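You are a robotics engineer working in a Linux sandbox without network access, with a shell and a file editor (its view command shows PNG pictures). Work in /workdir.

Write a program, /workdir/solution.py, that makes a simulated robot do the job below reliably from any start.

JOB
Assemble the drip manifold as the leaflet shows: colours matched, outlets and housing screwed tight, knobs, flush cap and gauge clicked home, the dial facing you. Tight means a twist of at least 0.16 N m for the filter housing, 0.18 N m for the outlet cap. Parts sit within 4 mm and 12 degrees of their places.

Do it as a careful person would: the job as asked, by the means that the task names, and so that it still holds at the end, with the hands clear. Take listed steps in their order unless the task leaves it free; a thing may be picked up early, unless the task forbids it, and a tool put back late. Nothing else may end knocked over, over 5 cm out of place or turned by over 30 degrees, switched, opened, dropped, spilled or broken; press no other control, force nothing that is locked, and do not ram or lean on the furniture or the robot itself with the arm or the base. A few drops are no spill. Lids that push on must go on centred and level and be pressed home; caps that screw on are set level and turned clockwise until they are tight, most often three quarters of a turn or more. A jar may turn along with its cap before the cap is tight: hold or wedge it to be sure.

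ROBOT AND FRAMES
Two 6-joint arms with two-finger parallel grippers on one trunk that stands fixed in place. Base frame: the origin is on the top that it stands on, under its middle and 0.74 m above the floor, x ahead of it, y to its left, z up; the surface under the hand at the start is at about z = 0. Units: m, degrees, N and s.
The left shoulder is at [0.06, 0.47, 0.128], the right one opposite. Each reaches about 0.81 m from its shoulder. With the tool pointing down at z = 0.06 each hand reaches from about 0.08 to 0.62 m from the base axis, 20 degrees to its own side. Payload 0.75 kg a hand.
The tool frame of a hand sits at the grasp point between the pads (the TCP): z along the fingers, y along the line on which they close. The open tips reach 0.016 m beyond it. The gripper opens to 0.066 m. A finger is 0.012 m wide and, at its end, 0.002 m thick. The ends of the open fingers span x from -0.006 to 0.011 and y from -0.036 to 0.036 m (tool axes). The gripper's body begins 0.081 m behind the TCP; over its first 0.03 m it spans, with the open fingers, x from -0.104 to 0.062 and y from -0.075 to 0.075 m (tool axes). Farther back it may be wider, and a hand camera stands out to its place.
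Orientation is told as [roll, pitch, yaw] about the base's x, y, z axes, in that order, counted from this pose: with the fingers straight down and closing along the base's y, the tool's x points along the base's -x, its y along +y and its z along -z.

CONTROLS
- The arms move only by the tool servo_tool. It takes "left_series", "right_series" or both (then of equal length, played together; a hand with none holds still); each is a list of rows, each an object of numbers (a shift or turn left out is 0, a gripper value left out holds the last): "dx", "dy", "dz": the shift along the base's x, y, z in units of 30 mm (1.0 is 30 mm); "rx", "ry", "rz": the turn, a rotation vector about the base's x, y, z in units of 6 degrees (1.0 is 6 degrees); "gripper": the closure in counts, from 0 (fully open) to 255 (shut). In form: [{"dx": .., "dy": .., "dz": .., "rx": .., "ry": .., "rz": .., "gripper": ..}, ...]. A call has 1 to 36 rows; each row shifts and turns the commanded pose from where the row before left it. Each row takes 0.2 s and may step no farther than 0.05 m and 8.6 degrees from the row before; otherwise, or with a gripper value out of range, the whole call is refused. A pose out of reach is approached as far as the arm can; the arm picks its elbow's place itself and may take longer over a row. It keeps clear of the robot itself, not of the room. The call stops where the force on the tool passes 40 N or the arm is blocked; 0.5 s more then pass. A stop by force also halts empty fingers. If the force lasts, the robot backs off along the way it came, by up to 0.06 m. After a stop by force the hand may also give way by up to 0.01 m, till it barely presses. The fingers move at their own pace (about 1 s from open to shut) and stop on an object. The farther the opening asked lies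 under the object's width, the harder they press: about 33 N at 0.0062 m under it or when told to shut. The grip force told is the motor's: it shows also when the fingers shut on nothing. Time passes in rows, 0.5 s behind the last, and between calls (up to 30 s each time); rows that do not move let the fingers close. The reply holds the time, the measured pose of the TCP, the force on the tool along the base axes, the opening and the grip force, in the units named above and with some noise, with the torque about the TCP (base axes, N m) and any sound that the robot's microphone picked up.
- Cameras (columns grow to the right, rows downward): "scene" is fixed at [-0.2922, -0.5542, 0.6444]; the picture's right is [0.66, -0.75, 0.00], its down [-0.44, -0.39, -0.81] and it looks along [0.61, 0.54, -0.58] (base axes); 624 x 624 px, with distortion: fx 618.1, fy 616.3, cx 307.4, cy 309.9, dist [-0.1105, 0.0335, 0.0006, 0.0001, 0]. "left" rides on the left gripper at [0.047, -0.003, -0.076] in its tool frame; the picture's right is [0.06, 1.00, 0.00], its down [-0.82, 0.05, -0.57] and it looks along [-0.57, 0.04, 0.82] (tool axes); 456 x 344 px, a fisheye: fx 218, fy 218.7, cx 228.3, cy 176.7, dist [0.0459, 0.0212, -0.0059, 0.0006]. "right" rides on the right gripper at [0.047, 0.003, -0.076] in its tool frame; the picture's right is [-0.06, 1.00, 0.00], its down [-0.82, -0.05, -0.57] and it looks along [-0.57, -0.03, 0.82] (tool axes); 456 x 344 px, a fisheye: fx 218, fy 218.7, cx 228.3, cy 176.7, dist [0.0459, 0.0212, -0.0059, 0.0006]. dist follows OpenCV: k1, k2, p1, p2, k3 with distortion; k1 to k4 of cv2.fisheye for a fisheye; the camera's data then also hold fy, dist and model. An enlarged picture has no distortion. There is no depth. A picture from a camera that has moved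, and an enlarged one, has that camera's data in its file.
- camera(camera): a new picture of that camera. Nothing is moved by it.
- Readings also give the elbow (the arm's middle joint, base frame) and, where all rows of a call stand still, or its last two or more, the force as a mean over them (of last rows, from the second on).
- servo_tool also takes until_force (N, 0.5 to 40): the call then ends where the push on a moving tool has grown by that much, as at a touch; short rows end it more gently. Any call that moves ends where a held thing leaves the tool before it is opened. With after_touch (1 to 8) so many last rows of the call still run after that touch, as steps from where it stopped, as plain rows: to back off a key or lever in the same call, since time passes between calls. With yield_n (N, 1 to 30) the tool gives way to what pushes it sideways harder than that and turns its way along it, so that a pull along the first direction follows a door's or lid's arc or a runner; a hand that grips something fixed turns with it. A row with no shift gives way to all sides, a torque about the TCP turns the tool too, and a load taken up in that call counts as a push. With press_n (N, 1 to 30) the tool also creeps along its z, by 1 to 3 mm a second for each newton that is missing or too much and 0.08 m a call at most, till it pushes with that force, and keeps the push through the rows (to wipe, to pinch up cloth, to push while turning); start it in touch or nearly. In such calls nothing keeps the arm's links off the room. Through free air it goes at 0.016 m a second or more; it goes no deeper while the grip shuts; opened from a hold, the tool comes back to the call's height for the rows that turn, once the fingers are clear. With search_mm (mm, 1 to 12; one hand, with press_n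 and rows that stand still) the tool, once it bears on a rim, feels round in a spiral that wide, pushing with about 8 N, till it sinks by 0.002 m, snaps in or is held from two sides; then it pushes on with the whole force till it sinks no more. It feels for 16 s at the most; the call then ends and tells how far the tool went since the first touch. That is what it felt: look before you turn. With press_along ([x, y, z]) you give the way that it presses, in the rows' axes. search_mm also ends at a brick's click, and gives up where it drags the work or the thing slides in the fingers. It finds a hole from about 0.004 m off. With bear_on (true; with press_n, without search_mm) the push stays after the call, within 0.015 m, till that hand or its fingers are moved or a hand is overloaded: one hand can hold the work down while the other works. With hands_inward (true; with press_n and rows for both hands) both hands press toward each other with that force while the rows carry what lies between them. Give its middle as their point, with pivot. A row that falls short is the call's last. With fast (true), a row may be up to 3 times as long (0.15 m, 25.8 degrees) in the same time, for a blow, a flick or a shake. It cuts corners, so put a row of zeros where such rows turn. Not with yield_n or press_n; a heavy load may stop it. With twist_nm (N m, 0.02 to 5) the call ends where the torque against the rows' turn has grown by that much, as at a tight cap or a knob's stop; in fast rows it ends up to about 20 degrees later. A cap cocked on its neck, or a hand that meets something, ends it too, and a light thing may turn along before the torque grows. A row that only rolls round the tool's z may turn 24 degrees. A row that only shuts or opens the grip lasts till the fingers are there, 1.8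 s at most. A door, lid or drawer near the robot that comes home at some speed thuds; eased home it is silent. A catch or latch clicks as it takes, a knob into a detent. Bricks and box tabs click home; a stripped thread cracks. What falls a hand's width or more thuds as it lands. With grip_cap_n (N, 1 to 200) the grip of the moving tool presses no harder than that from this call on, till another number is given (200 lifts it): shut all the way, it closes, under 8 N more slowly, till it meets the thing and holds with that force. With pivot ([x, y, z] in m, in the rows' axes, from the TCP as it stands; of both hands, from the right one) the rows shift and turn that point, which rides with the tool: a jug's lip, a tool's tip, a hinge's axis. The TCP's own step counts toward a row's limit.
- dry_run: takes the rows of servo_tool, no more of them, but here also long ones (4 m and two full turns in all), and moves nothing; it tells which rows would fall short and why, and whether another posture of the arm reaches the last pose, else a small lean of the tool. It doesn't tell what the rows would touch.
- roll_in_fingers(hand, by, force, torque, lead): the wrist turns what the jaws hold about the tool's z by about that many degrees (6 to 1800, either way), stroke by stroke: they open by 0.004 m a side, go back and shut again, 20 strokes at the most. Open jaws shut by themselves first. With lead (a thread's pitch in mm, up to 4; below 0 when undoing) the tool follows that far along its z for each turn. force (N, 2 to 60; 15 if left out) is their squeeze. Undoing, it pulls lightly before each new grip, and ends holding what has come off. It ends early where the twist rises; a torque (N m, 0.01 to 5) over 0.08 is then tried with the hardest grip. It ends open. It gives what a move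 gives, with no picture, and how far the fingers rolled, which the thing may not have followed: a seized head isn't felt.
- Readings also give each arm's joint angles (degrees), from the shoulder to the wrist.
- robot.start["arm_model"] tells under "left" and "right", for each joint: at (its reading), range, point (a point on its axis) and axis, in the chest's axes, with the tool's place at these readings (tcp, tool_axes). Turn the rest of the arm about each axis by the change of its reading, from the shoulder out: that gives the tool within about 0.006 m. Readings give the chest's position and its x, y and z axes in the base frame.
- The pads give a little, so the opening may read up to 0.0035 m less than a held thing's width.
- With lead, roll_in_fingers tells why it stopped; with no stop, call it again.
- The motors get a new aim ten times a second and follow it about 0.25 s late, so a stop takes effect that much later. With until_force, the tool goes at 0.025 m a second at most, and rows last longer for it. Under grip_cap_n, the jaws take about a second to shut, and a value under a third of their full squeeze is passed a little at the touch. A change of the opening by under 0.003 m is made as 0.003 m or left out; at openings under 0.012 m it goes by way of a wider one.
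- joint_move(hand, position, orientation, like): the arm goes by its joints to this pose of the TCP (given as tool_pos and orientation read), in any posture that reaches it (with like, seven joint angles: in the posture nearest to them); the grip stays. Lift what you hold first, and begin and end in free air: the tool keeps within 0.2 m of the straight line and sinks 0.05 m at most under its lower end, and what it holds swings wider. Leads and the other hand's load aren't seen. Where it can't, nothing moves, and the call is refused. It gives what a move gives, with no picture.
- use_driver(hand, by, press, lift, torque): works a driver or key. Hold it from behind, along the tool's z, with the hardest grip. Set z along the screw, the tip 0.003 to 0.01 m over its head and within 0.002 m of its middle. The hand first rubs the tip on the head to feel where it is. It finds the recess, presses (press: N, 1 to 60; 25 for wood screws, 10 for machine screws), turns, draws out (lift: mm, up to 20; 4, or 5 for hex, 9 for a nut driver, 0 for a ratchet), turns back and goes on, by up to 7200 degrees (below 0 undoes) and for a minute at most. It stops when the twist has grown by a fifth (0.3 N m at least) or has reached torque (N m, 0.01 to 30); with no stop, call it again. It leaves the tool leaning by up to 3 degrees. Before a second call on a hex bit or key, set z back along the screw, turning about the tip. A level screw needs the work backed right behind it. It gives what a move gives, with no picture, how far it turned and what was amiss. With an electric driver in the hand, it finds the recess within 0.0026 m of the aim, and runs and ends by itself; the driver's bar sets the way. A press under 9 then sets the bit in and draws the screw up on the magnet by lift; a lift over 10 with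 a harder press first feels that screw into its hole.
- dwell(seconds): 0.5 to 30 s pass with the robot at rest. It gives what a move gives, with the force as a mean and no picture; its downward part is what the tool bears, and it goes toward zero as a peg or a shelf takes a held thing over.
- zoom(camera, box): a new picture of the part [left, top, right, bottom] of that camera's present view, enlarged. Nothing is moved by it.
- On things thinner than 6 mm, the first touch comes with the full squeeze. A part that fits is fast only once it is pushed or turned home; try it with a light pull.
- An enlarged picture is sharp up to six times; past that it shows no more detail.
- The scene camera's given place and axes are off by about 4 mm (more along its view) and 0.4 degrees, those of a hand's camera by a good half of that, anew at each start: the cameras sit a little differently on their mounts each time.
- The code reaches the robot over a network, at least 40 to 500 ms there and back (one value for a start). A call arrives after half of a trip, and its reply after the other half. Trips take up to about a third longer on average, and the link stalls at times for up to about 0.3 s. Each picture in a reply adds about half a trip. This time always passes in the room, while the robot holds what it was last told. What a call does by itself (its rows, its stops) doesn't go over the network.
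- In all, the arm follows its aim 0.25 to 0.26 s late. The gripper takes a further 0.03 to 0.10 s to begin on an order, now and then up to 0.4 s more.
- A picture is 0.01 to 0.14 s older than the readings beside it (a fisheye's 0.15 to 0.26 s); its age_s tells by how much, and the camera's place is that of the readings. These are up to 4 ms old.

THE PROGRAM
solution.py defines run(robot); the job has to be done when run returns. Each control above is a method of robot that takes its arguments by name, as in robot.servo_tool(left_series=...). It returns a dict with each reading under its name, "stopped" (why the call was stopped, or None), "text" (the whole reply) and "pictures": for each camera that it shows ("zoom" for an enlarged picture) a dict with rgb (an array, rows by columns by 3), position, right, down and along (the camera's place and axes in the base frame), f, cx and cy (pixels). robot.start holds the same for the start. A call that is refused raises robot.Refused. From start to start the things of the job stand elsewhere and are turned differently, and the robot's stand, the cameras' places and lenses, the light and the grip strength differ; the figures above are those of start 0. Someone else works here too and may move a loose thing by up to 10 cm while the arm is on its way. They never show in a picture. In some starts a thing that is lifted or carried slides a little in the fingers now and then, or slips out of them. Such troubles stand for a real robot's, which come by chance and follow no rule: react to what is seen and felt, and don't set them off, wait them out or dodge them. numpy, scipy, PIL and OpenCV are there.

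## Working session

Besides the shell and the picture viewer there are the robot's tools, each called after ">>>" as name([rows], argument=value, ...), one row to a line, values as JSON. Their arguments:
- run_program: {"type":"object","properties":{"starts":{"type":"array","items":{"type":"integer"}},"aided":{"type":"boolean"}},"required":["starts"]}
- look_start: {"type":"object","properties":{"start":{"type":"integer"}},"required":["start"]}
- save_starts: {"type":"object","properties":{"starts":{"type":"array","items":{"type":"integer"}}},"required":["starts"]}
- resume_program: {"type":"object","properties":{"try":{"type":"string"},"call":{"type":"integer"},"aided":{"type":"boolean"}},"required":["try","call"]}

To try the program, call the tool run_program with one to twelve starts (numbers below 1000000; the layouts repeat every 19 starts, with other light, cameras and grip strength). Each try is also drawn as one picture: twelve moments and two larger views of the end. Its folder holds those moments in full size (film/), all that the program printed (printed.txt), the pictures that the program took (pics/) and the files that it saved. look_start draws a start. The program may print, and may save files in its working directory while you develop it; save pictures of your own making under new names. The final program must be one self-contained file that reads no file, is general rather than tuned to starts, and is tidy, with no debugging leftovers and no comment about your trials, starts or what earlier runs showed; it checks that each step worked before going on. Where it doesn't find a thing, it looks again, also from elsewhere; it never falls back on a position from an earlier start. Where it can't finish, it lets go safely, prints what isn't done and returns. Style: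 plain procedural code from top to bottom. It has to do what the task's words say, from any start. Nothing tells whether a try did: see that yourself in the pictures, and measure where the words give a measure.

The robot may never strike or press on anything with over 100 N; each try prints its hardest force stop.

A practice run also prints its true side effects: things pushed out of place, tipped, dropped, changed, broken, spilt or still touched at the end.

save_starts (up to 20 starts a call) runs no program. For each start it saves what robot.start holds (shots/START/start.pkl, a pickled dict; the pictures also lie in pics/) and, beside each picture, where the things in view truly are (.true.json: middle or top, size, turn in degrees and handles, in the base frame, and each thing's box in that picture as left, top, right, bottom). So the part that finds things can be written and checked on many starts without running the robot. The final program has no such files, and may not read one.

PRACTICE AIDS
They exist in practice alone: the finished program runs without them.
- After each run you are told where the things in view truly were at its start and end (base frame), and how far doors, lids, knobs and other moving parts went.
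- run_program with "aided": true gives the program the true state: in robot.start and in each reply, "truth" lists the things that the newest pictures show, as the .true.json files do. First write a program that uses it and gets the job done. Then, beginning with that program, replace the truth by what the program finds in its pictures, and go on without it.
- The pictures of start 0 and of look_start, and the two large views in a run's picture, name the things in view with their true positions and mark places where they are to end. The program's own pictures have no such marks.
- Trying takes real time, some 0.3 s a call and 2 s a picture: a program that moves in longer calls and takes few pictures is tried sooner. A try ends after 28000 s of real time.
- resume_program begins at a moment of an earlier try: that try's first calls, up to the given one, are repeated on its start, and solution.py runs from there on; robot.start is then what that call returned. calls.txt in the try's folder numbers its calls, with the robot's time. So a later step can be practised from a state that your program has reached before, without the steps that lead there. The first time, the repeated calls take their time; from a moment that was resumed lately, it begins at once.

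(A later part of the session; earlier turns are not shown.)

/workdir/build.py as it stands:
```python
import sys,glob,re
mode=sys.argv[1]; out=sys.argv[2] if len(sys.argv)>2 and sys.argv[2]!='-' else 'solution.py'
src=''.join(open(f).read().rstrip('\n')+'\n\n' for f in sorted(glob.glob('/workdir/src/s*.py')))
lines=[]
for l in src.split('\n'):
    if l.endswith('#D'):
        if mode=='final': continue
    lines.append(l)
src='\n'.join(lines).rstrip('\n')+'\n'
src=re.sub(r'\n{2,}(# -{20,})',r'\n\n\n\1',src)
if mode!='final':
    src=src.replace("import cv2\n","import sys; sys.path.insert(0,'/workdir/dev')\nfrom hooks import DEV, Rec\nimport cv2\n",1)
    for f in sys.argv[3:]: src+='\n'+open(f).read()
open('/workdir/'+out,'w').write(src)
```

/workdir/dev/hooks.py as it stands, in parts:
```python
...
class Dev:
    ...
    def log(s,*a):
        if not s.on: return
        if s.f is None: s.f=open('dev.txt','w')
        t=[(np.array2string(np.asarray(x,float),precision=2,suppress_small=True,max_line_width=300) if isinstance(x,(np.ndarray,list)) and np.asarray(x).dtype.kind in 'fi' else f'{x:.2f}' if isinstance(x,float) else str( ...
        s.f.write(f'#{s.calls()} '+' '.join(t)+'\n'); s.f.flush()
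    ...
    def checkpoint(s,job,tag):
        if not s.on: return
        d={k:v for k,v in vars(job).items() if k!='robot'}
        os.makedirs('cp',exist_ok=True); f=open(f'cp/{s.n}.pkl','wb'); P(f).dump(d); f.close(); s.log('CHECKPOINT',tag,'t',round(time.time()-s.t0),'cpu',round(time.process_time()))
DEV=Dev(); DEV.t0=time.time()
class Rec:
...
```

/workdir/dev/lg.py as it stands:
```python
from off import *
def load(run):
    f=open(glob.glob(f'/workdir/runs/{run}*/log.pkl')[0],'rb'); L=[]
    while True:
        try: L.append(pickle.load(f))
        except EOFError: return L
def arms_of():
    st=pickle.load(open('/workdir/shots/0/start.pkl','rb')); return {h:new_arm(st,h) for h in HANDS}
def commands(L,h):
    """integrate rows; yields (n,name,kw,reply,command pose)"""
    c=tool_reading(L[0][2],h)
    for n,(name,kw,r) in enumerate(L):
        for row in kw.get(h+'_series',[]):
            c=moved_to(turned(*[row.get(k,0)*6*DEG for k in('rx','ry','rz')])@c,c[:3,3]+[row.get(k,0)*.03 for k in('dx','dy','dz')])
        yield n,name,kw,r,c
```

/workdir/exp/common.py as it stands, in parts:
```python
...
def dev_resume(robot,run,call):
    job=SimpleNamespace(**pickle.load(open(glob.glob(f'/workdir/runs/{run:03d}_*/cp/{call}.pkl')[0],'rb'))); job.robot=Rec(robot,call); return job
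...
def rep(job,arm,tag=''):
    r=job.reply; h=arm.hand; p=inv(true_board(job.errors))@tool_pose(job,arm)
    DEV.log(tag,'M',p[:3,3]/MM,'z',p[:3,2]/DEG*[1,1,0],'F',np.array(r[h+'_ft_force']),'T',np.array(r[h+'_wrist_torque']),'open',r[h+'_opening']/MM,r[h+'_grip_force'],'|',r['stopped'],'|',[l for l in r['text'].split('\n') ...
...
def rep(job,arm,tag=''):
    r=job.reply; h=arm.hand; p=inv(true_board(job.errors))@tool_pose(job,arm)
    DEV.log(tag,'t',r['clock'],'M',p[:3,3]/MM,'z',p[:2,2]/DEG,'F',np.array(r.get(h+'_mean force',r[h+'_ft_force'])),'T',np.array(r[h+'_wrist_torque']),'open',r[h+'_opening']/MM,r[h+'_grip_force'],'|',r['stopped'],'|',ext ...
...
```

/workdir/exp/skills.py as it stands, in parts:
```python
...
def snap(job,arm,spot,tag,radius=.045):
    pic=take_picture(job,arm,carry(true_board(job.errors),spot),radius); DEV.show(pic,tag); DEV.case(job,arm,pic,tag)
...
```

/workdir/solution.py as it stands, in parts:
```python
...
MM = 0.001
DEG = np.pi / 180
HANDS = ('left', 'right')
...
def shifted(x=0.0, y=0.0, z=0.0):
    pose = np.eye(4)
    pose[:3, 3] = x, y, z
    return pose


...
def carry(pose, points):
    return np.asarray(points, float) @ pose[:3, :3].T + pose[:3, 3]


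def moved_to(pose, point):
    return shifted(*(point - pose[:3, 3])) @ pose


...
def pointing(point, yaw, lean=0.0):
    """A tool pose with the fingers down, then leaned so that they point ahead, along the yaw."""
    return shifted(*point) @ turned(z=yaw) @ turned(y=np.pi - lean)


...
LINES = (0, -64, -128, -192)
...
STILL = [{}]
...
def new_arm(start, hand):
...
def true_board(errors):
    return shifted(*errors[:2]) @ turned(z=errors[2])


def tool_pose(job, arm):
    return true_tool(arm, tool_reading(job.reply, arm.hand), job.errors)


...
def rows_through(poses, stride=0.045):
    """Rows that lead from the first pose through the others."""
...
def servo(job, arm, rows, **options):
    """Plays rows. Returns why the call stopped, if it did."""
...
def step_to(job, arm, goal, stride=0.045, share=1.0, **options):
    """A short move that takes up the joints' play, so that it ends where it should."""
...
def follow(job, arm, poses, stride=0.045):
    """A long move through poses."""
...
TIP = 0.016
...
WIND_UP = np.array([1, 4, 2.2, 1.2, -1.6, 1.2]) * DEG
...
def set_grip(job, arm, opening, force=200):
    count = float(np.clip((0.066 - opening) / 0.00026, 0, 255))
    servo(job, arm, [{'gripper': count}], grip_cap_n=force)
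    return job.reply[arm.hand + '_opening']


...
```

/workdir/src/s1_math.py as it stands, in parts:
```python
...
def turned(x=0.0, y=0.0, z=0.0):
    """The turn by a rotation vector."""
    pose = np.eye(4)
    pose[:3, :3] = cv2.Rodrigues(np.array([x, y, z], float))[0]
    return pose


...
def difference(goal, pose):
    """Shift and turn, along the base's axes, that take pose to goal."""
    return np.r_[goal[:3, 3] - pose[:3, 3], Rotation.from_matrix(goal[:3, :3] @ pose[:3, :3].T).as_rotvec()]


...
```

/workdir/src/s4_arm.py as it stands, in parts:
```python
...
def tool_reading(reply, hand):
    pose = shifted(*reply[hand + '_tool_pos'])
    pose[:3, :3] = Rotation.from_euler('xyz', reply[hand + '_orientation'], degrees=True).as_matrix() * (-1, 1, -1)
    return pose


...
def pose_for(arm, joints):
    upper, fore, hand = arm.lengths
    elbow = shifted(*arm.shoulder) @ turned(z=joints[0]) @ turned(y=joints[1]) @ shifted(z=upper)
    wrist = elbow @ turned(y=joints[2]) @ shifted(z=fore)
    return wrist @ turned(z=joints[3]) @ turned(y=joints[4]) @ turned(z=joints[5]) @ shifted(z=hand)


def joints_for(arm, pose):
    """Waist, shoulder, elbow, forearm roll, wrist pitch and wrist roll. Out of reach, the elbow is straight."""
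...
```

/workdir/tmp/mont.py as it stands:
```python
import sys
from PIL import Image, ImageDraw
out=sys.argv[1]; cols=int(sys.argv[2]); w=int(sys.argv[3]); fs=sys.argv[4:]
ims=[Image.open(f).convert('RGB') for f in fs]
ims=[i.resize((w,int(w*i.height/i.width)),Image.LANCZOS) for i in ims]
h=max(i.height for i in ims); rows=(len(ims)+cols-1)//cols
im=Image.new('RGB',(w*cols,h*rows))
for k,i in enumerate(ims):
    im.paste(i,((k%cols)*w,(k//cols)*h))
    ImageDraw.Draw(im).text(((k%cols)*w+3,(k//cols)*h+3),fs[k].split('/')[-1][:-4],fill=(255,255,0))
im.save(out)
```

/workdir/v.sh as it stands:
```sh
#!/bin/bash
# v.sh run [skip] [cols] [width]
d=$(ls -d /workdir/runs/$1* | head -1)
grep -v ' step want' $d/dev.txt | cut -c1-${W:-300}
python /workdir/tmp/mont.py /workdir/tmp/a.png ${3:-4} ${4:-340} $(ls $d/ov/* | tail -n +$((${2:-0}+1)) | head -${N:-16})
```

```bash
cd /workdir && N=24 ./v.sh 020 0 5 340
```

```text
#80 turn -36 [ -1.2   0.9 -14.1] tilt [1.6 1.1] t 127.60 M [   0.21 -127.28   95.04] z [-1.48 -2.9 ] F [-4.4 -4.9  9.5] T [-0.08  0.01  0.07] open 34.50 33.20 | None | {}
#81 turn -7 [ -0.3   0.9 -14.4] tilt [2.4 0.6] t 129.30 M [   1.   -127.85   94.71] z [-3.21 -2.18] F [-7.1 -6.7  7.5] T [ 0.24 -0.5   0.08] open 34.50 33.20 | None | {}
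#82 turn 22 [  0.5   0.6 -14.6] tilt [2.5 0.1] t 130.90 M [   1.28 -128.42   94.61] z [-3.91 -1.11] F [12.5 12.4 18.5] T [-0.35  0.3   0.09] open 34.50 32.50 | None | {}
#83 turn 52 [  1.1  -0.  -15.1] tilt [ 2.4 -0.7] t 132.40 M [   1.41 -129.08   94.11] z [-4.18  0.59] F [12.5 11.  16.9] T [-0.4   0.13  0.06] open 34.30 33.80 | None | {}
#84 turn 81 [  0.9  -1.  -15.4] tilt [ 2.3 -1.2] t 134.00 M [   0.79 -129.81   93.74] z [-3.86  1.95] F [11.9 10.2 17. ] T [-0.11  0.23  0.05] open 34.30 32.70 | None | {}
#85 turn 112 [  0.7  -1.9 -15.7] tilt [ 1.6 -1.4] t 135.60 M [   0.31 -130.24   93.55] z [-2.57  2.9 ] F [ 9.6  7.1 17.4] T [-0.2   0.38  0.03] open 34.30 33.40 | None | {}
#86 turn 142 [ -0.   -2.5 -16. ] tilt [ 1.2 -1.1] t 137.20 M [  -0.35 -130.24   93.17] z [-1.29  2.87] F [ 7.2  6.9 17.8] T [-0.3   0.34  0.03] open 34.30 33.10 | None | {}
#87 turn 173 [ -0.9  -2.6 -16.5] tilt [ 0.7 -0.7] t 138.70 M [  -0.99 -129.88   92.71] z [0.11 2.33] F [ 7.6  7.6 18. ] T [-0.34  0.35  0.03] open 34.20 32.20 | None | {}
#88 turn 175 [ -0.9  -2.6 -16.5] tilt [ 0.7 -0.8] t 139.70 M [  -0.99 -129.89   92.7 ] z [0.13 2.3 ] F [ 7.5  8.3 18.1] T [-0.45  0.28  0.05] open 34.20 32.90 | None | {'right hand out of reach, approached as far as the arm can': 'row 1 (row 1: joint 6 at its end (1 is at the shoulder); short by 0.0
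#89 turn 175 [ -1.   -2.6 -16.5] tilt [ 0.7 -0.8] t 140.60 M [  -1.09 -129.89   92.7 ] z [0.13 2.3 ] F [ 7.5  8.6 16.8] T [-0.42  0.37  0.01] open 34.20 33.20 | None | {'right hand out of reach, approached as far as the arm can': 'row 1 (row 1: joint 6 at its end (1 is at the shoulder); short by 0.0
#90 turn 175 [ -1.   -2.6 -16.5] tilt [ 0.6 -0.8] t 141.60 M [  -1.09 -129.89   92.69] z [0.2  2.38] F [ 7.7  8.1 17.7] T [-0.5   0.29  0.07] open 34.20 33.30 | None | {'right hand out of reach, approached as far as the arm can': 'row 1 (row 1: joint 6 at its end (1 is at the shoulder); short by 0.0
#91 CHECKPOINT turned t 130 cpu 0
```

```bash
cd /workdir && cat > exp/e7.py <<'EOF'
def run(robot):
    job=dev_resume(robot,20,91); arm=job.arms[1]; t=arm.held
    spot=np.array([0,LINES[2],87])*MM
    t.pose=shifted(0,LINES[2]*MM,.0705); t.mounted=True; t.arm=arm.held=None
    servo(job,arm,[{'dz':.3}]); rep(job,arm,'ease')
    set_grip(job,arm,.046); rep(job,arm,'open')
    P=carry(true_board(job.errors),[0,LINES[2]*MM,.0705+.005+TIP])
    follow(job,arm,[moved_to(tool_pose(job,arm),P+(0,0,.03))]+[pointing(P+(0,0,.03),a*DEG) for a in (-90,0,90,170)]+[pointing(P,170*DEG)]); rep(job,arm,'back')
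    for _ in range(2): step_to(job,arm,pointing(P,170*DEG)); rep(job,arm,'step')
    set_grip(job,arm,0); rep(job,arm,'shut'); DEV.checkpoint(job,'regrip')
    for k in range(30):
        servo(job,arm,[{'rz':-1.25}]*(2 if k>1 else 4)+STILL*2); rep(job,arm,'turn %.0f '%job.reply['right_joint angles'][6])
        if job.reply['stopped'] or 'heard' in job.reply or job.reply['right_joint angles'][6]>160: break
    snap(job,arm,spot,'turned'); DEV.checkpoint(job,'turned')
EOF
python build.py dev solution.py exp/common.py exp/skills.py exp/e7.py
```

```text
(no output)
```

>>> resume_program(try="020_start0", call=91)

```text
start 0: the program ran to its end; ended at 187 s after 26 calls; force stops 0; side effects: drip outlet4 is still touched; picture: runs/021_start0/film.png
truly, at the start (base frame, m): drip manifold middle [0.393, -0.001, 0.039], turned -90.0 degrees; filter screen middle [0.238, 0.164, 0.029], turned 63.0 degrees; flow insert middle [0.109, -0.04, 0.013], turned -79.0 degrees; line marker middle [0.321, -0.298, 0.056], turned -89.0 degrees; flow insert middle [0.256, 0.053, 0.013], turned 61.0 degrees; line marker middle [0.413, -0.297, 0.056], turned -89.0 degrees; flow insert middle [0.17, -0.149, 0.013], turned 24.0 degrees; line marker middle [0.275, -0.299, 0.056], turned -89.0 degrees; flow insert middle [0.155, 0.226, 0.013], turned -161.0 degrees; line marker middle [0.367, -0.298, 0.056], turned -89.0 degrees; filter housing middle [0.459, 0.347, 0.025], turned -21.0 degrees; pressure gauge middle [0.264, 0.279, 0.01], turned -160.0 degrees; outlet cap middle [0.267, 0.444, 0.021], turned -105.0 degrees; valve knob middle [0.214, 0.109, 0.008], turned -3.0 degrees; outlet cap middle [0.357, 0.376, 0.021], turned -61.0 degrees;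 valve knob middle [0.3, -0.387, 0.008], turned 165.0 degrees
truly, at the end (base frame, m): drip manifold middle [0.393, -0.001, 0.039], turned -90.0 degrees; filter screen middle [0.238, 0.164, 0.029], turned 63.0 degrees; flow insert middle [0.109, -0.04, 0.013], turned -79.0 degrees; line marker middle [0.321, -0.298, 0.056], turned -89.0 degrees; flow insert middle [0.256, 0.053, 0.013], turned 61.0 degrees; line marker middle [0.275, -0.299, 0.056], turned -89.0 degrees; flow insert middle [0.155, 0.226, 0.013], turned -161.0 degrees; filter housing middle [0.459, 0.347, 0.025], turned -21.0 degrees; flush cap middle [0.087, 0.297, 0.008], turned -177.0 degrees; pressure gauge middle [0.264, 0.279, 0.01], turned -160.0 degrees; outlet cap middle [0.267, 0.444, 0.021], turned -105.0 degrees; valve knob middle [0.214, 0.109, 0.008], turned -3.0 degrees; outlet cap middle [0.357, 0.376, 0.021], turned -61.0 degrees; valve knob middle [0.3, -0.387, 0.008], turned 165.0 degrees; outlet cap middle [0.164, -0.029, 0.021], turned -35.0 degrees; valve knob middle [0.132, -0.314, 0.008], turned 159.0 degrees
```

```bash
cd /workdir && N=24 ./v.sh 021 0 5 340
```

```text
#92 ease t 142.90 M [  -0.99 -129.89   92.99] z [0.2  2.38] F [-5.4 -4.6 -2.1] T [ 0.32 -0.56  0.02] open 34.00 33.00 | None | {}
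#93 open t 144.10 M [  -3.04 -133.04   89.48] z [-0.98  1.54] F [-8.82 -8.73 -1.6 ] T [ 0.34 -0.21  0.  ] open 46.00 0.00 | None | {}
#95 back t 153.80 M [  -0.76 -130.83   78.09] z [-0.24 -3.38] F [11.6 13.2 -0.2] T [-0.29  0.13 -0.03] open 46.00 0.10 | None | {}
#96 step t 155.10 M [   3.36 -126.32  106.22] z [0.92 1.52] F [ 8.9 10.1 -1.8] T [-0.37  0.23 -0.02] open 46.00 0.20 | None | {}
#97 step t 156.50 M [   1.65 -128.35  101.95] z [0.83 0.95] F [2.1 1.9 5.3] T [-0.36  0.18 -0.01] open 46.00 0.00 | None | {}
#98 shut t 158.10 M [   1.84 -129.45  101.87] z [0.8  0.65] F [2.07 1.45 8.04] T [-0.28  0.47 -0.09] open 34.70 33.10 | None | {}
#98 CHECKPOINT regrip t 73 cpu 0
#99 turn -95  t 160.10 M [   1.36 -130.36  101.37] z [ 1.34 -1.12] F [-11.51 -14.96   0.03] T [ 0.45 -0.32  0.08] open 34.50 33.30 | None | {}
#100 turn -65  t 162.00 M [   0.65 -130.98  101.14] z [ 0.67 -3.12] F [-12.32 -15.7    0.17] T [ 0.47 -0.24  0.07] open 34.30 33.10 | None | {}
#101 turn -50  t 163.50 M [   0.15 -130.96  101.08] z [-0.09 -4.27] F [-14.53 -17.07   0.05] T [ 0.4  -0.39  0.07] open 34.30 32.40 | None | {}
#102 turn -35  t 165.10 M [  -0.55 -130.81  101.07] z [-1.17 -5.37] F [-16.32 -18.79  -0.06] T [ 0.31 -0.45  0.11] open 34.30 32.70 | None | {}
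#103 turn -20  t 166.60 M [  -1.05 -130.47  100.89] z [-1.99 -5.73] F [-13.45 -16.13   0.65] T [-0.03 -0.08  0.1 ] open 34.50 33.50 | None | {}
#104 turn -6  t 168.20 M [  -1.56 -130.21  100.71] z [-2.92 -5.75] F [-15.56 -18.28  -0.01] T [ 0.37 -0.05  0.11] open 34.50 32.80 | None | {}
#105 turn 9  t 169.70 M [  -1.67 -129.84  100.43] z [-3.89 -5.47] F [-15.62 -17.74   0.16] T [ 0.24 -0.18  0.06] open 34.30 32.00 | None | {}
#106 turn 23  t 171.20 M [  -1.67 -129.16  100.2 ] z [-5.25 -5.23] F [-13.72 -15.75   0.7 ] T [0.39 0.09 0.06] open 34.30 31.60 | None | {}
#107 turn 37  t 172.80 M [  -1.78 -128.68  100.09] z [-6.25 -4.16] F [-7.31 -7.71  1.29] T [0.36 0.1  0.14] open 34.30 32.20 | None | {}
#108 turn 52  t 174.30 M [  -1.88 -127.93   99.94] z [-6.8  -3.49] F [-6.87 -6.68  1.9 ] T [0.27 0.14 0.1 ] open 34.50 33.10 | None | {}
#109 turn 67  t 175.90 M [  -1.59 -127.58   99.58] z [-7.31 -2.75] F [0.17 1.53 5.56] T [0.16 0.06 0.09] open 34.70 33.00 | None | {}
#110 turn 81  t 177.40 M [  -1.21 -127.14   99.15] z [-7.39 -1.58] F [ 7.54  8.86 10.22] T [-0.3   0.23  0.1 ] open 34.70 33.00 | None | {}
#111 turn 96  t 178.90 M [  -0.71 -126.53   98.81] z [-7.26 -0.78] F [6.99 7.35 8.51] T [-0.02 -0.19  0.1 ] open 34.80 32.90 | None | {}
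#112 turn 111  t 180.50 M [  -0.23 -126.22   98.58] z [-6.59  0.27] F [7.52 8.18 7.53] T [-0.2  -0.07  0.08] open 34.80 33.10 | None | {}
#113 turn 126  t 182.10 M [   0.26 -126.03   98.66] z [-5.9   1.12] F [ 9.73 10.54  9.11] T [-0.31  0.13  0.11] open 34.70 32.50 | None | {}
#114 turn 141  t 183.60 M [   1.05 -126.23   98.62] z [-5.04  2.1 ] F [10.94 10.79  8.77] T [-0.27  0.26  0.03] open 34.70 32.70 | None | {}
#115 turn 156  t 185.30 M [   1.44 -126.45   98.28] z [-4.17  2.71] F [7.61 7.7  6.38] T [ 0.23 -0.2   0.04] open 34.70 33.50 | None | {}
#116 turn 171  t 186.90 M [   2.26 -126.73   98.01] z [-2.91  2.72] F [12.18 11.49  8.31] T [-0.41  0.19  0.05] open 34.30 32.50 | None | {}
#117 CHECKPOINT turned t 154 cpu 0
```

```bash
cd /workdir && cat > dev/t6.py <<'EOF'
from lg import *
from scipy.optimize import least_squares
def jac(A,j):
    p=pose_for(A,j); return np.array([difference(pose_for(A,j+d),p) for d in np.eye(6)*1e-5]).T/1e-5
for run,h in(('015','right'),('012','left'),('011','left'),('013_start1','right'),('013_start3','left')):
    L=load(run); A=arms_of()[h]; D=[]; c0=tool_reading(L[0][2],h)
    for n,name,kw,r,c in commands(L,h):
        if name=='servo_tool' and h+'_series' in kw:
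            if r['stopped']: break
            j=joints_for(A,tool_reading(r,h)); tau=-jac(A,j).T@np.r_[r.get(h+'_mean force',r[h+'_ft_force']),r[h+'_wrist_torque']]; D.append((j,c,tau))
    def trails(x): return np.array([joints_for(A,moved_to(c@inv(c0)@turned(*x[3:6])@c0,c[:3,3]+x[:3]))-j for j,c,t in D])
    T=np.array([d[2] for d in D])
    def res(x): return np.r_[((trails(x)/DEG-T*x[6:12]-x[12:18])).ravel(),x[12:18]*.3,x[:3]*10,x[3:6]]
    s=least_squares(res,np.zeros(18),loss='soft_l1',f_scale=.2); x=s.x
    print(run,h,len(D),'deg/Nm',x[6:12].round(3).tolist(),'bias',x[12:],'c0',x[:3]/MM,x[3:6]/DEG,'\n   rms',res(x)[:-12].reshape(-1,6).std(0),'trail sd',(trails(x)/DEG).std(0),'tau 5/95',np.percentile(T,[5,95],axis=0).round(2).tolist())
EOF
python dev/t6.py
```

```text
015 right 32 deg/Nm [-0.055, 0.297, 0.104, 0.18, 0.026, 0.675] bias [ 0.15 -0.08 -0.57  0.11 -0.22  0.  ] c0 [-1.51  0.59  8.83] [ 1.08 -0.56  0.2 ] 
   rms [0.16 0.5  0.25 0.19 0.3  0.27] trail sd [0.16 0.88 0.35 0.19 0.3  0.27] tau 5/95 [[-0.22, -1.87, -4.24, -0.16, -2.6, -0.05], [0.71, 6.17, 3.42, 0.33, 2.07, 0.08]]
012 left 49 deg/Nm [-0.012, 0.106, 0.093, 0.339, -0.045, -0.222] bias [-0.01 -2.27 -0.58 -0.34  0.19  0.  ] c0 [-1.88 -2.06 25.17] [-1.64 -2.58  0.08] 
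   rms [0.11 0.37 0.33 0.08 0.25 0.14] trail sd [0.11 0.43 0.37 0.09 0.26 0.14] tau 5/95 [[-0.21, -1.22, -3.44, -0.09, -2.02, -0.01], [0.48, 2.69, 2.32, 0.29, 0.44, 0.06]]
011 left 40 deg/Nm [0.301, -0.247, 0.106, 0.143, -0.077, 2.133] bias [ 0.07 -0.17  0.03  0.02  0.24  0.  ] c0 [-1.35  2.7   0.18] [-0.41  0.51  0.21] 
   rms [0.06 0.38 0.24 0.12 0.19 0.17] trail sd [0.08 0.45 0.41 0.13 0.26 0.18] tau 5/95 [[-0.34, -1.97, -5.06, -0.14, -3.5, -0.02], [0.21, 2.09, 3.4, 0.1, 1.89, 0.06]]
013_start1 right 8 deg/Nm [0.1, -0.56, 0.117, -0.632, -0.029, 1.941] bias [ 0.02 -0.92 -0.64  0.01  0.15  0.  ] c0 [ 1.13 -0.09  9.49] [ 1.02 -0.78  0.08] 
   rms [0.15 0.25 0.18 0.2  0.29 0.17] trail sd [0.15 0.65 0.57 0.26 0.3  0.17] tau 5/95 [[-0.12, -2.24, -5.53, -0.29, -3.28, -0.05], [0.7, 0.31, 3.96, 0.34, 2.48, 0.0]]
013_start3 left 8 deg/Nm [0.024, -0.735, 0.09, 0.959, -0.001, 5.445] bias [ 0.12 -1.36 -0.26 -0.2  -0.18  0.  ] c0 [0.82 0.65 8.41] [-1.11 -0.62  0.01] 
   rms [0.13 0.48 0.1  0.19 0.32 0.24] trail sd [0.13 0.81 0.39 0.23 0.32 0.33] tau 5/95 [[-0.55, -1.82, -5.01, -0.1, -3.02, -0.03], [0.37, 0.75, 4.7, 0.26, 3.24, 0.06]]
```

```bash
cd /workdir && cat > dev/t6.py <<'EOF'
from lg import *
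from scipy.optimize import least_squares
def jac(A,j):
    p=pose_for(A,j); return np.array([difference(pose_for(A,j+d),p) for d in np.eye(6)*1e-5]).T/1e-5
for run,h in(('015','right'),('012','left'),('011','left'),('010','left')):
    L=load(run); A=arms_of()[h]; D=[]; c0=tool_reading(L[0][2],h)
    for n,name,kw,r,c in commands(L,h):
        if name=='servo_tool' and h+'_series' in kw:
            if r['stopped']: break
            j=joints_for(A,tool_reading(r,h)); J=jac(A,j); F=np.array(r.get(h+'_mean force',r[h+'_ft_force'])); T=np.array(r[h+'_wrist_torque'])
            ax=pose_for(A,j)[:3,2]*A.lengths[2]
            D.append((j,c,-J[:3].T@F,-J[3:].T@T,-J[3:].T@np.cross(ax,F)))
    def trails(x): return np.array([joints_for(A,moved_to(c@inv(c0)@turned(*x[3:6])@c0,c[:3,3]+x[:3]))-d[0] for d in D for c in [d[1]]])
    X=np.array([d[2:] for d in D])
    def res(x): return np.r_[((trails(x)/DEG-(X*x[12:].reshape(3,6)).sum(1)-x[6:12])).ravel(),x[6:12]*.3,x[:3]*10,x[3:6],x[12:]*.05]
    s=least_squares(res,np.zeros(30),loss='soft_l1',f_scale=.2); x=s.x
    print(run,h,len(D),'bias',x[6:12],'c0',x[:3]/MM,x[3:6]/DEG,'\n',x[12:].reshape(3,6),'\n   rms',res(x)[:-30].reshape(-1,6).std(0),'trail sd',(trails(x)/DEG).std(0))
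    if run=='012':
        for t,d in list(zip(trails(x)/DEG,X))[4:24]: print(t,d[0][:3],d[1][3:])
EOF
python dev/t6.py
```

```text
015 right 32 bias [ 0.28 -0.32 -0.51  0.04 -0.07  0.  ] c0 [-2.35  0.76  9.7 ] [ 1.03 -0.64  0.35] 
 [[-0.05  0.22  0.12  0.1   0.03  0.  ]
 [-0.07 -0.41  0.02  0.27  0.57  0.61]
 [-1.04 -0.31 -0.04  0.1   0.02  0.  ]] 
   rms [0.15 0.3  0.26 0.2  0.26 0.27] trail sd [0.16 0.87 0.38 0.2  0.33 0.27]
012 left 49 bias [-0.07 -2.85 -0.65 -0.34  0.17  0.  ] c0 [-2.07 -2.53 24.58] [-1.65 -2.6   0.03] 
 [[-0.03  0.39  0.32  0.16  0.    0.  ]
 [-0.58 -0.13  0.73  0.37  0.43 -0.19]
 [-2.62 -0.46 -0.31  0.16  0.    0.  ]] 
   rms [0.11 0.22 0.31 0.08 0.24 0.14] trail sd [0.11 0.43 0.37 0.09 0.26 0.14]
[-0.02 -2.34  0.02 -0.32 -0.17  0.18] [0.25 2.4  1.69] [ 0.05 -0.34 -0.01]
[ 0.02 -2.11  0.02 -0.36 -0.32  0.13] [-0.04  2.42  1.86] [ 0.08 -0.32  0.04]
[ 0.   -2.16 -0.1  -0.23 -0.21 -0.  ] [0.24 3.   2.68] [ 0.1  -0.36  0.04]
[ 0.04 -2.05 -0.23 -0.22 -0.19  0.04] [0.09 1.6  0.79] [ 0.04 -0.02  0.03]
[-0.02 -2.12 -0.28 -0.19 -0.18 -0.03] [0.26 1.67 0.81] [ 0.06 -0.05  0.03]
[ 0.04 -1.92 -0.43 -0.38  0.03 -0.14] [0.36 3.09 2.63] [ 0.11 -0.37  0.04]
[-0.01 -2.22 -0.09 -0.3  -0.2  -0.02] [0.33 2.94 2.35] [ 0.13 -0.38  0.09]
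[-0.02 -2.22 -0.2  -0.35  0.01  0.09] [0.29 1.97 1.49] [-0.   -0.27  0.02]
[-0.04 -2.3  -0.23 -0.32  0.03  0.07] [0.22 1.97 1.08] [-0.03 -0.24  0.04]
[-0.09 -2.28 -0.21 -0.36  0.04  0.02] [-0.1  1.3 -0.1] [ 0.05 -0.1   0.03]
[-0.1  -2.07 -0.37 -0.33  0.18  0.01] [0.27 1.74 0.78] [-0.01 -0.04  0.01]
[-0.09 -1.93 -0.48 -0.37  0.22  0.12] [-0.16  2.82  2.28] [-0.01 -0.38 -0.01]
[-0.1  -3.61 -0.77 -0.34  0.29  0.1 ] [ 0.1  -1.56 -0.48] [ 0.02  0.27 -0.  ]
[ 0.09 -2.21 -0.14 -0.34 -0.06 -0.03] [-0.29  3.    2.62] [ 0.12 -0.29 -0.03]
[-0.   -1.64 -1.3  -0.21  0.78  0.17] [0.21 2.63 2.37] [ 0.08 -0.35  0.06]
[ 0.13 -2.25 -0.15 -0.39 -0.23  0.01] [0.05 1.9  0.57] [ 0.1  -0.17  0.05]
[ 0.14 -2.24 -0.28 -0.48 -0.13  0.14] [0.19 1.55 0.56] [ 0.08 -0.12  0.02]
[-0.05 -2.29 -0.25 -0.18 -0.03  0.01] [0.47 2.01 1.12] [ 0.08 -0.32  0.  ]
[-0.08 -1.84 -0.74 -0.05  0.26 -0.02] [0.5  3.03 2.5 ] [ 0.09 -0.36  0.03]
[-0.15 -2.   -0.56 -0.34  0.15 -0.15] [0.54 2.06 1.11] [ 0.04 -0.23  0.06]
011 left 40 bias [ 0.2  -0.81 -0.26  0.    0.23  0.  ] c0 [0.43 2.58 4.7 ] [-0.42 -0.18  0.35] 
 [[ 0.25  0.29  0.5  -0.12 -0.03 -0.  ]
 [-0.56 -0.1   1.09  1.98  0.24  1.95]
 [-1.21 -0.4  -0.53 -0.12 -0.03  0.  ]] 
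   rms [0.05 0.11 0.19 0.11 0.18 0.17] trail sd [0.08 0.46 0.41 0.13 0.26 0.18]
010 left 193 bias [-0.33 -0.86  0.35 -0.25  0.49 -0.  ] c0 [-6.    0.95  1.43] [-0.47  0.62 -0.21] 
 [[ 0.07  0.48  0.1   0.05  0.01  0.  ]
 [-0.05  0.19  0.56  0.53  0.06  0.47]
 [ 1.03 -0.45 -0.06  0.06  0.01  0.  ]] 
   rms [0.07 0.17 0.19 0.12 0.17 0.1 ] trail sd [0.08 0.78 0.25 0.12 0.17 0.1 ]
```

```bash
cd /workdir && cat > exp/e8.py <<'EOF'
def run(robot):
    robot=Rec(robot); start=robot.start
    job=SimpleNamespace(robot=robot,reply=start,arms=[new_arm(start,h) for h in HANDS],errors=np.zeros(45),doubt=np.eye(45))
    arm=job.arms[0]
    goal=pointing([.40,.18,.15],-40*DEG,0); Rz=turned(z=40*DEG)[:3,:3]
    servo(job,arm,rows_through([tool_pose(job,arm),goal])); c=joints_for(arm,goal)
    def js(ds,still=0,**k):
        nonlocal c
        ps=[pose_for(arm,c)]+[pose_for(arm,c+d) for d in ds]
        servo(job,arm,rows_through(ps)+STILL*still,**k); c=c+ds[-1]
    def show(tag):
        e=difference(tool_pose(job,arm),goal); r=job.reply
        DEV.log(tag,'e',Rz@e[:3]/MM,Rz@e[3:]/DEG,'trail',(c-joints_for(arm,tool_pose(job,arm)))/DEG,'F',Rz@np.array(r.get('left_mean force',r['left_ft_force'])),Rz@np.array(r['left_wrist_torque']))
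    W=WIND_UP
    for k in range(6): js([-W,-W,0*W],1); show('A')
    for k in range(5): servo(job,arm,STILL*3); show('still')
    for k in range(6): js([-2*W,-2*W,-W,0*W],1); show('x2')
    for k in range(6): js([-W,-W]+[-W*(1-(i+1)/8) for i in range(8)],1); show('slow8')
    for k in range(6): js([-W,-W,-W*.3,-W*.1,0*W],1); show('taper')
    for k in range(6): js([-W*.7,-W*.7,0*W],1); show('x.7')
    for k in range(6): js([W*.7,-W*.6,W*.5,-W*.4,W*.3,-W*.2,W*.1,0*W],1); show('dither')
EOF
python build.py dev solution.py exp/e8.py
```

```text
(no output)
```

>>> run_program(starts=[0])

```text
start 0: the program ran to its end; ended at 86 s after 42 calls; force stops 0; side effects: none; picture: runs/022_start0/film.png
truly, at the start (base frame, m): drip manifold middle [0.393, -0.001, 0.039], turned -90.0 degrees; filter screen middle [0.238, 0.164, 0.029], turned 63.0 degrees; flow insert middle [0.109, -0.04, 0.013], turned -79.0 degrees; line marker middle [0.321, -0.298, 0.056], turned -89.0 degrees; flow insert middle [0.256, 0.053, 0.013], turned 61.0 degrees; line marker middle [0.413, -0.297, 0.056], turned -89.0 degrees; flow insert middle [0.17, -0.149, 0.013], turned 24.0 degrees; line marker middle [0.275, -0.299, 0.056], turned -89.0 degrees; flow insert middle [0.155, 0.226, 0.013], turned -161.0 degrees; line marker middle [0.367, -0.298, 0.056], turned -89.0 degrees; filter housing middle [0.459, 0.347, 0.025], turned -21.0 degrees; pressure gauge middle [0.264, 0.279, 0.01], turned -160.0 degrees; outlet cap middle [0.267, 0.444, 0.021], turned -105.0 degrees; valve knob middle [0.214, 0.109, 0.008], turned -3.0 degrees; outlet cap middle [0.357, 0.376, 0.021], turned -61.0 degrees; valve knob middle [0.3, -0.387, 0.008], turned 165.0 degrees
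truly, at the end (base frame, m): drip manifold middle [0.393, -0.001, 0.039], turned -90.0 degrees; filter screen middle [0.238, 0.164, 0.029], turned 63.0 degrees; flow insert middle [0.109, -0.04, 0.013], turned -79.0 degrees; line marker middle [0.321, -0.298, 0.056], turned -89.0 degrees; flow insert middle [0.256, 0.053, 0.013], turned 61.0 degrees; line marker middle [0.413, -0.297, 0.056], turned -89.0 degrees; flow insert middle [0.17, -0.149, 0.013], turned 24.0 degrees; line marker middle [0.275, -0.299, 0.056], turned -89.0 degrees; flow insert middle [0.155, 0.226, 0.013], turned -161.0 degrees; line marker middle [0.367, -0.298, 0.056], turned -89.0 degrees; filter housing middle [0.459, 0.347, 0.025], turned -21.0 degrees; pressure gauge middle [0.264, 0.279, 0.01], turned -160.0 degrees; outlet cap middle [0.267, 0.444, 0.021], turned -105.0 degrees; valve knob middle [0.214, 0.109, 0.008], turned -3.0 degrees; outlet cap middle [0.357, 0.376, 0.021], turned -61.0 degrees; valve knob middle [0.3, -0.387, 0.008], turned 165.0 degrees
```

```bash
cd /workdir && cat runs/022_start0/dev.txt
```

```text
#2 A e [0.15 0.91 5.8 ] [-0.8 -0.5  0.1] trail [-0.47  0.48  0.39  0.81 -0.37 -0.49] F [ 1.51 -0.56  5.4 ] [-0.09  0.33  0.04]
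#3 A e [-1.08 -0.12  5.9 ] [-0.6 -0.6  0.1] trail [-0.25  0.8  -0.06  0.6  -0.13 -0.24] F [ 2.05 -0.89  6.1 ] [-0.09  0.38  0.04]
#4 A e [-1.44 -2.64  8.4 ] [-0.9 -0.5  0.1] trail [-0.06  0.87  0.31  0.9  -0.67 -0.08] F [ 1.37 -0.55  5.4 ] [-0.06  0.4   0.02]
#5 A e [-0.68 -2.92  7.4 ] [-0.6 -0.5  0.2] trail [ 0.11  0.69  0.39  0.6  -0.57  0.23] F [ 2.69 -0.87  5.8 ] [-0.1   0.39  0.02]
#6 A e [-0.47 -2.09  8.2 ] [-1.  -0.4  0.2] trail [-0.18  0.6   0.67  1.01 -0.87 -0.11] F [ 2.64 -1.44  6.3 ] [-0.08  0.4   0.02]
#7 A e [-2.19 -3.14  7.6 ] [-1.   -0.6   0.29] trail [-0.04  1.07 -0.14  1.   -0.32  0.12] F [ 1.91 -0.88  6.4 ] [-0.06  0.38  0.04]
#8 still e [-2.54 -3.04  7.  ] [-1.  -0.5  0.3] trail [-0.05  1.05 -0.23  1.   -0.31  0.1 ] F [ 2.43 -0.52  5.76] [-0.09  0.39  0.01]
#9 still e [-2.74 -2.95  6.6 ] [-1.  -0.4  0.3] trail [-0.06  1.01 -0.25  1.01 -0.35  0.09] F [ 1.62 -0.44  4.94] [-0.08  0.34  0.04]
#10 still e [-2.86 -2.66  6.2 ] [-1.  -0.4  0.3] trail [-0.1   1.02 -0.35  1.01 -0.27  0.05] F [ 0.81 -0.56  4.69] [-0.06  0.3   0.05]
#11 still e [-2.92 -2.58  5.8 ] [-1.  -0.3  0.3] trail [-0.11  0.96 -0.32  1.01 -0.33  0.04] F [ 0.11 -0.49  4.06] [-0.11  0.29  0.08]
#12 still e [-2.99 -2.51  5.4 ] [-1.  -0.3  0.3] trail [-0.12  0.96 -0.4   1.01 -0.25  0.03] F [-0.3  -0.26  3.44] [-0.04  0.27  0.01]
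#13 x2 e [-1.94 -1.89  4.9 ] [-0.7 -0.4 -0.3] trail [-0.07  0.8  -0.26  0.71 -0.14 -0.47] F [ 3.06 -0.69  6.  ] [-0.1   0.4   0.02]
#14 x2 e [-3.31 -0.56  2.9 ] [-0.8 -0.7  0.2] trail [-0.28  1.23 -1.28  0.81  0.76 -0.21] F [ 1.79 -0.58  6.  ] [-0.07  0.38  0.03]
#15 x2 e [-3.23  0.42  6.  ] [-0.8 -0.5  0.2] trail [-0.41  1.16 -0.59  0.81 -0.07 -0.33] F [ 1.67 -0.43  6.  ] [-0.13  0.39  0.01]
#16 x2 e [-3.71 -1.02  6.3 ] [-0.9  -0.7   0.19] trail [-0.27  1.4  -0.89  0.91  0.19 -0.2 ] F [ 1.83 -0.16  6.  ] [-0.1   0.41  0.03]
#17 x2 e [-2.11 -1.38  5.2 ] [-0.6 -0.3  0.2] trail [-0.09  0.78 -0.16  0.6  -0.31  0.02] F [ 0.14 -0.01  4.2 ] [-0.12  0.39  0.01]
#18 x2 e [ 1.05 -3.43  5.2 ] [-0.8 -0.4  0.3] trail [ 0.08  0.22  0.67  0.8  -0.48  0.27] F [ 4.08 -1.28  5.7 ] [-0.06  0.42  0.05]
#19 slow8 e [-0.78 -0.78  5.3 ] [-0.6 -0.6  0.2] trail [-0.16  0.72 -0.07  0.6  -0.05 -0.05] F [-3.19  0.07  2.2 ] [ 0.09 -0.06  0.01]
#20 slow8 e [-1.07 -0.9   5.  ] [-0.7 -0.6  0.2] trail [-0.19  0.77 -0.2   0.7   0.03 -0.1 ] F [-0.44 -1.03  3.6 ] [ 0.11 -0.05 -0.02]
#21 slow8 e [-0.93 -0.91  6.1 ] [-0.7 -0.6  0.2] trail [-0.19  0.78  0.01  0.7  -0.18 -0.1 ] F [ 1.83 -0.94  4.7 ] [-0.08  0.35  0.  ]
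#22 slow8 e [-0.64 -0.01  4.4 ] [-0.6 -0.4  0.2] trail [-0.26  0.53  0.04  0.6  -0.17 -0.15] F [-0.96 -0.41  3.  ] [-0.1   0.11  0.02]
#23 slow8 e [-1.5  -0.86  6.  ] [-0.7 -0.5  0.1] trail [-0.2   0.82 -0.07  0.7  -0.24 -0.2 ] F [ 2.32 -0.27  6.1 ] [-0.09  0.42  0.01]
#24 slow8 e [-0.7  -0.72  5.8 ] [-0.8 -0.6  0.1] trail [-0.26  0.72  0.03  0.81 -0.15 -0.28] F [ 1.73 -0.51  5.  ] [0.04 0.37 0.01]
#25 taper e [-0.67  0.48  4.3 ] [-0.9  -0.7  -0.01] trail [-0.46  0.74 -0.29  0.91  0.25 -0.6 ] F [-3.24 -0.5   1.8 ] [-0.04 -0.11  0.03]
#26 taper e [-1.69 -0.63  6.3 ] [-0.6 -0.5 -0. ] trail [-0.18  0.86 -0.08  0.6  -0.28 -0.27] F [ 2.86 -1.39  6.2 ] [-0.1   0.37  0.  ]
#27 taper e [-1.3  -0.31  5.7 ] [-0.8 -0.7 -0.1] trail [-0.32  0.91 -0.27  0.81  0.06 -0.54] F [-1.59 -0.29  3.6 ] [0.01 0.07 0.02]
#28 taper e [-1.53 -2.07  6.7 ] [-0.8  -0.8  -0.11] trail [-0.09  1.05 -0.28  0.81  0.04 -0.31] F [ 2.08 -0.61  6.1 ] [-0.08  0.4   0.02]
#29 taper e [-1.4  -1.44  5.5 ] [-0.7 -0.4 -0. ] trail [-0.13  0.71 -0.01  0.71 -0.3  -0.23] F [-1.42 -0.02  4.2 ] [-0.16  0.09  0.03]
#30 taper e [-0.69  0.2   4.5 ] [-0.8 -0.5 -0.1] trail [-0.38  0.61 -0.06  0.81 -0.06 -0.6 ] F [ 1.54 -0.28  5.9 ] [-0.11  0.39  0.02]
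#31 x.7 e [-1.08 -1.04  5.  ] [-0.8 -0.7 -0.2] trail [-0.22  0.84 -0.3   0.81  0.16 -0.55] F [ 2.13 -0.83  6.6 ] [-0.09  0.38  0.04]
#32 x.7 e [-2.47 -0.64  4.8 ] [-0.9  -0.7  -0.21] trail [-0.32  1.11 -0.74  0.91  0.33 -0.66] F [ 2.17 -0.4   6.3 ] [-0.08  0.42  0.  ]
#33 x.7 e [ 0.16 -0.65  4.3 ] [-0.7 -0.5  0.2] trail [-0.23  0.44  0.16  0.7  -0.1  -0.13] F [-3.05  0.05  0.9 ] [-0.12 -0.21  0.04]
#34 x.7 e [-0.53  0.47  5.8 ] [-0.6 -0.7  0.2] trail [-0.33  0.76 -0.02  0.6  -0.03 -0.22] F [ 2.54 -1.    6.8 ] [-0.06  0.4   0.04]
#35 x.7 e [0.47 1.31 5.3 ] [-0.8 -0.6  0.2] trail [-0.52  0.48  0.3   0.81 -0.18 -0.44] F [-1.08  0.66  4.  ] [-0.09  0.2   0.03]
#36 x.7 e [-1.18  0.32  6.2 ] [-0.6 -0.6  0.1] trail [-0.31  0.83 -0.05  0.6  -0.18 -0.3 ] F [3.23 0.36 5.4 ] [-0.07  0.37  0.04]
#37 dither e [-2.78  1.45 -4.6 ] [-0.8   0.9   0.01] trail [-0.54 -0.21 -0.58  0.81 -0.11 -0.66] F [-5.7   0.57 -3.9 ] [ 0.03 -0.33 -0.01]
#38 dither e [-1.06  0.02 -4.4 ] [-0.7  0.7 -0.1] trail [-0.32 -0.41 -0.24  0.71 -0.05 -0.52] F [ 2.63 -0.8  -0.5 ] [-0.07 -0.27  0.02]
#39 dither e [-3.17  1.13 -3.5 ] [-0.7  0.7  0. ] trail [-0.46  0.04 -0.74  0.71  0.   -0.56] F [-5.14  0.52 -3.2 ] [-0.08  0.05 -0.02]
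#40 dither e [-2.19  0.9  -5.9 ] [-0.6   1.   -0.09] trail [-0.38 -0.44 -0.48  0.61 -0.08 -0.57] F [ 3.07 -0.55 -0.2 ] [-0.1   0.04  0.01]
#41 dither e [-3.6   0.24 -3.7 ] [-0.7   1.    0.11] trail [-0.34 -0.09 -0.59  0.71 -0.32 -0.35] F [-4.7  -0.94 -3.6 ] [ 0.06 -0.21  0.  ]
#42 dither e [-4.2   1.43 -3.3 ] [-0.8   0.9   0.11] trail [-0.54  0.11 -0.81  0.81 -0.2  -0.56] F [-5.85 -1.12 -4.2 ] [ 0.02 -0.26  0.  ]
```

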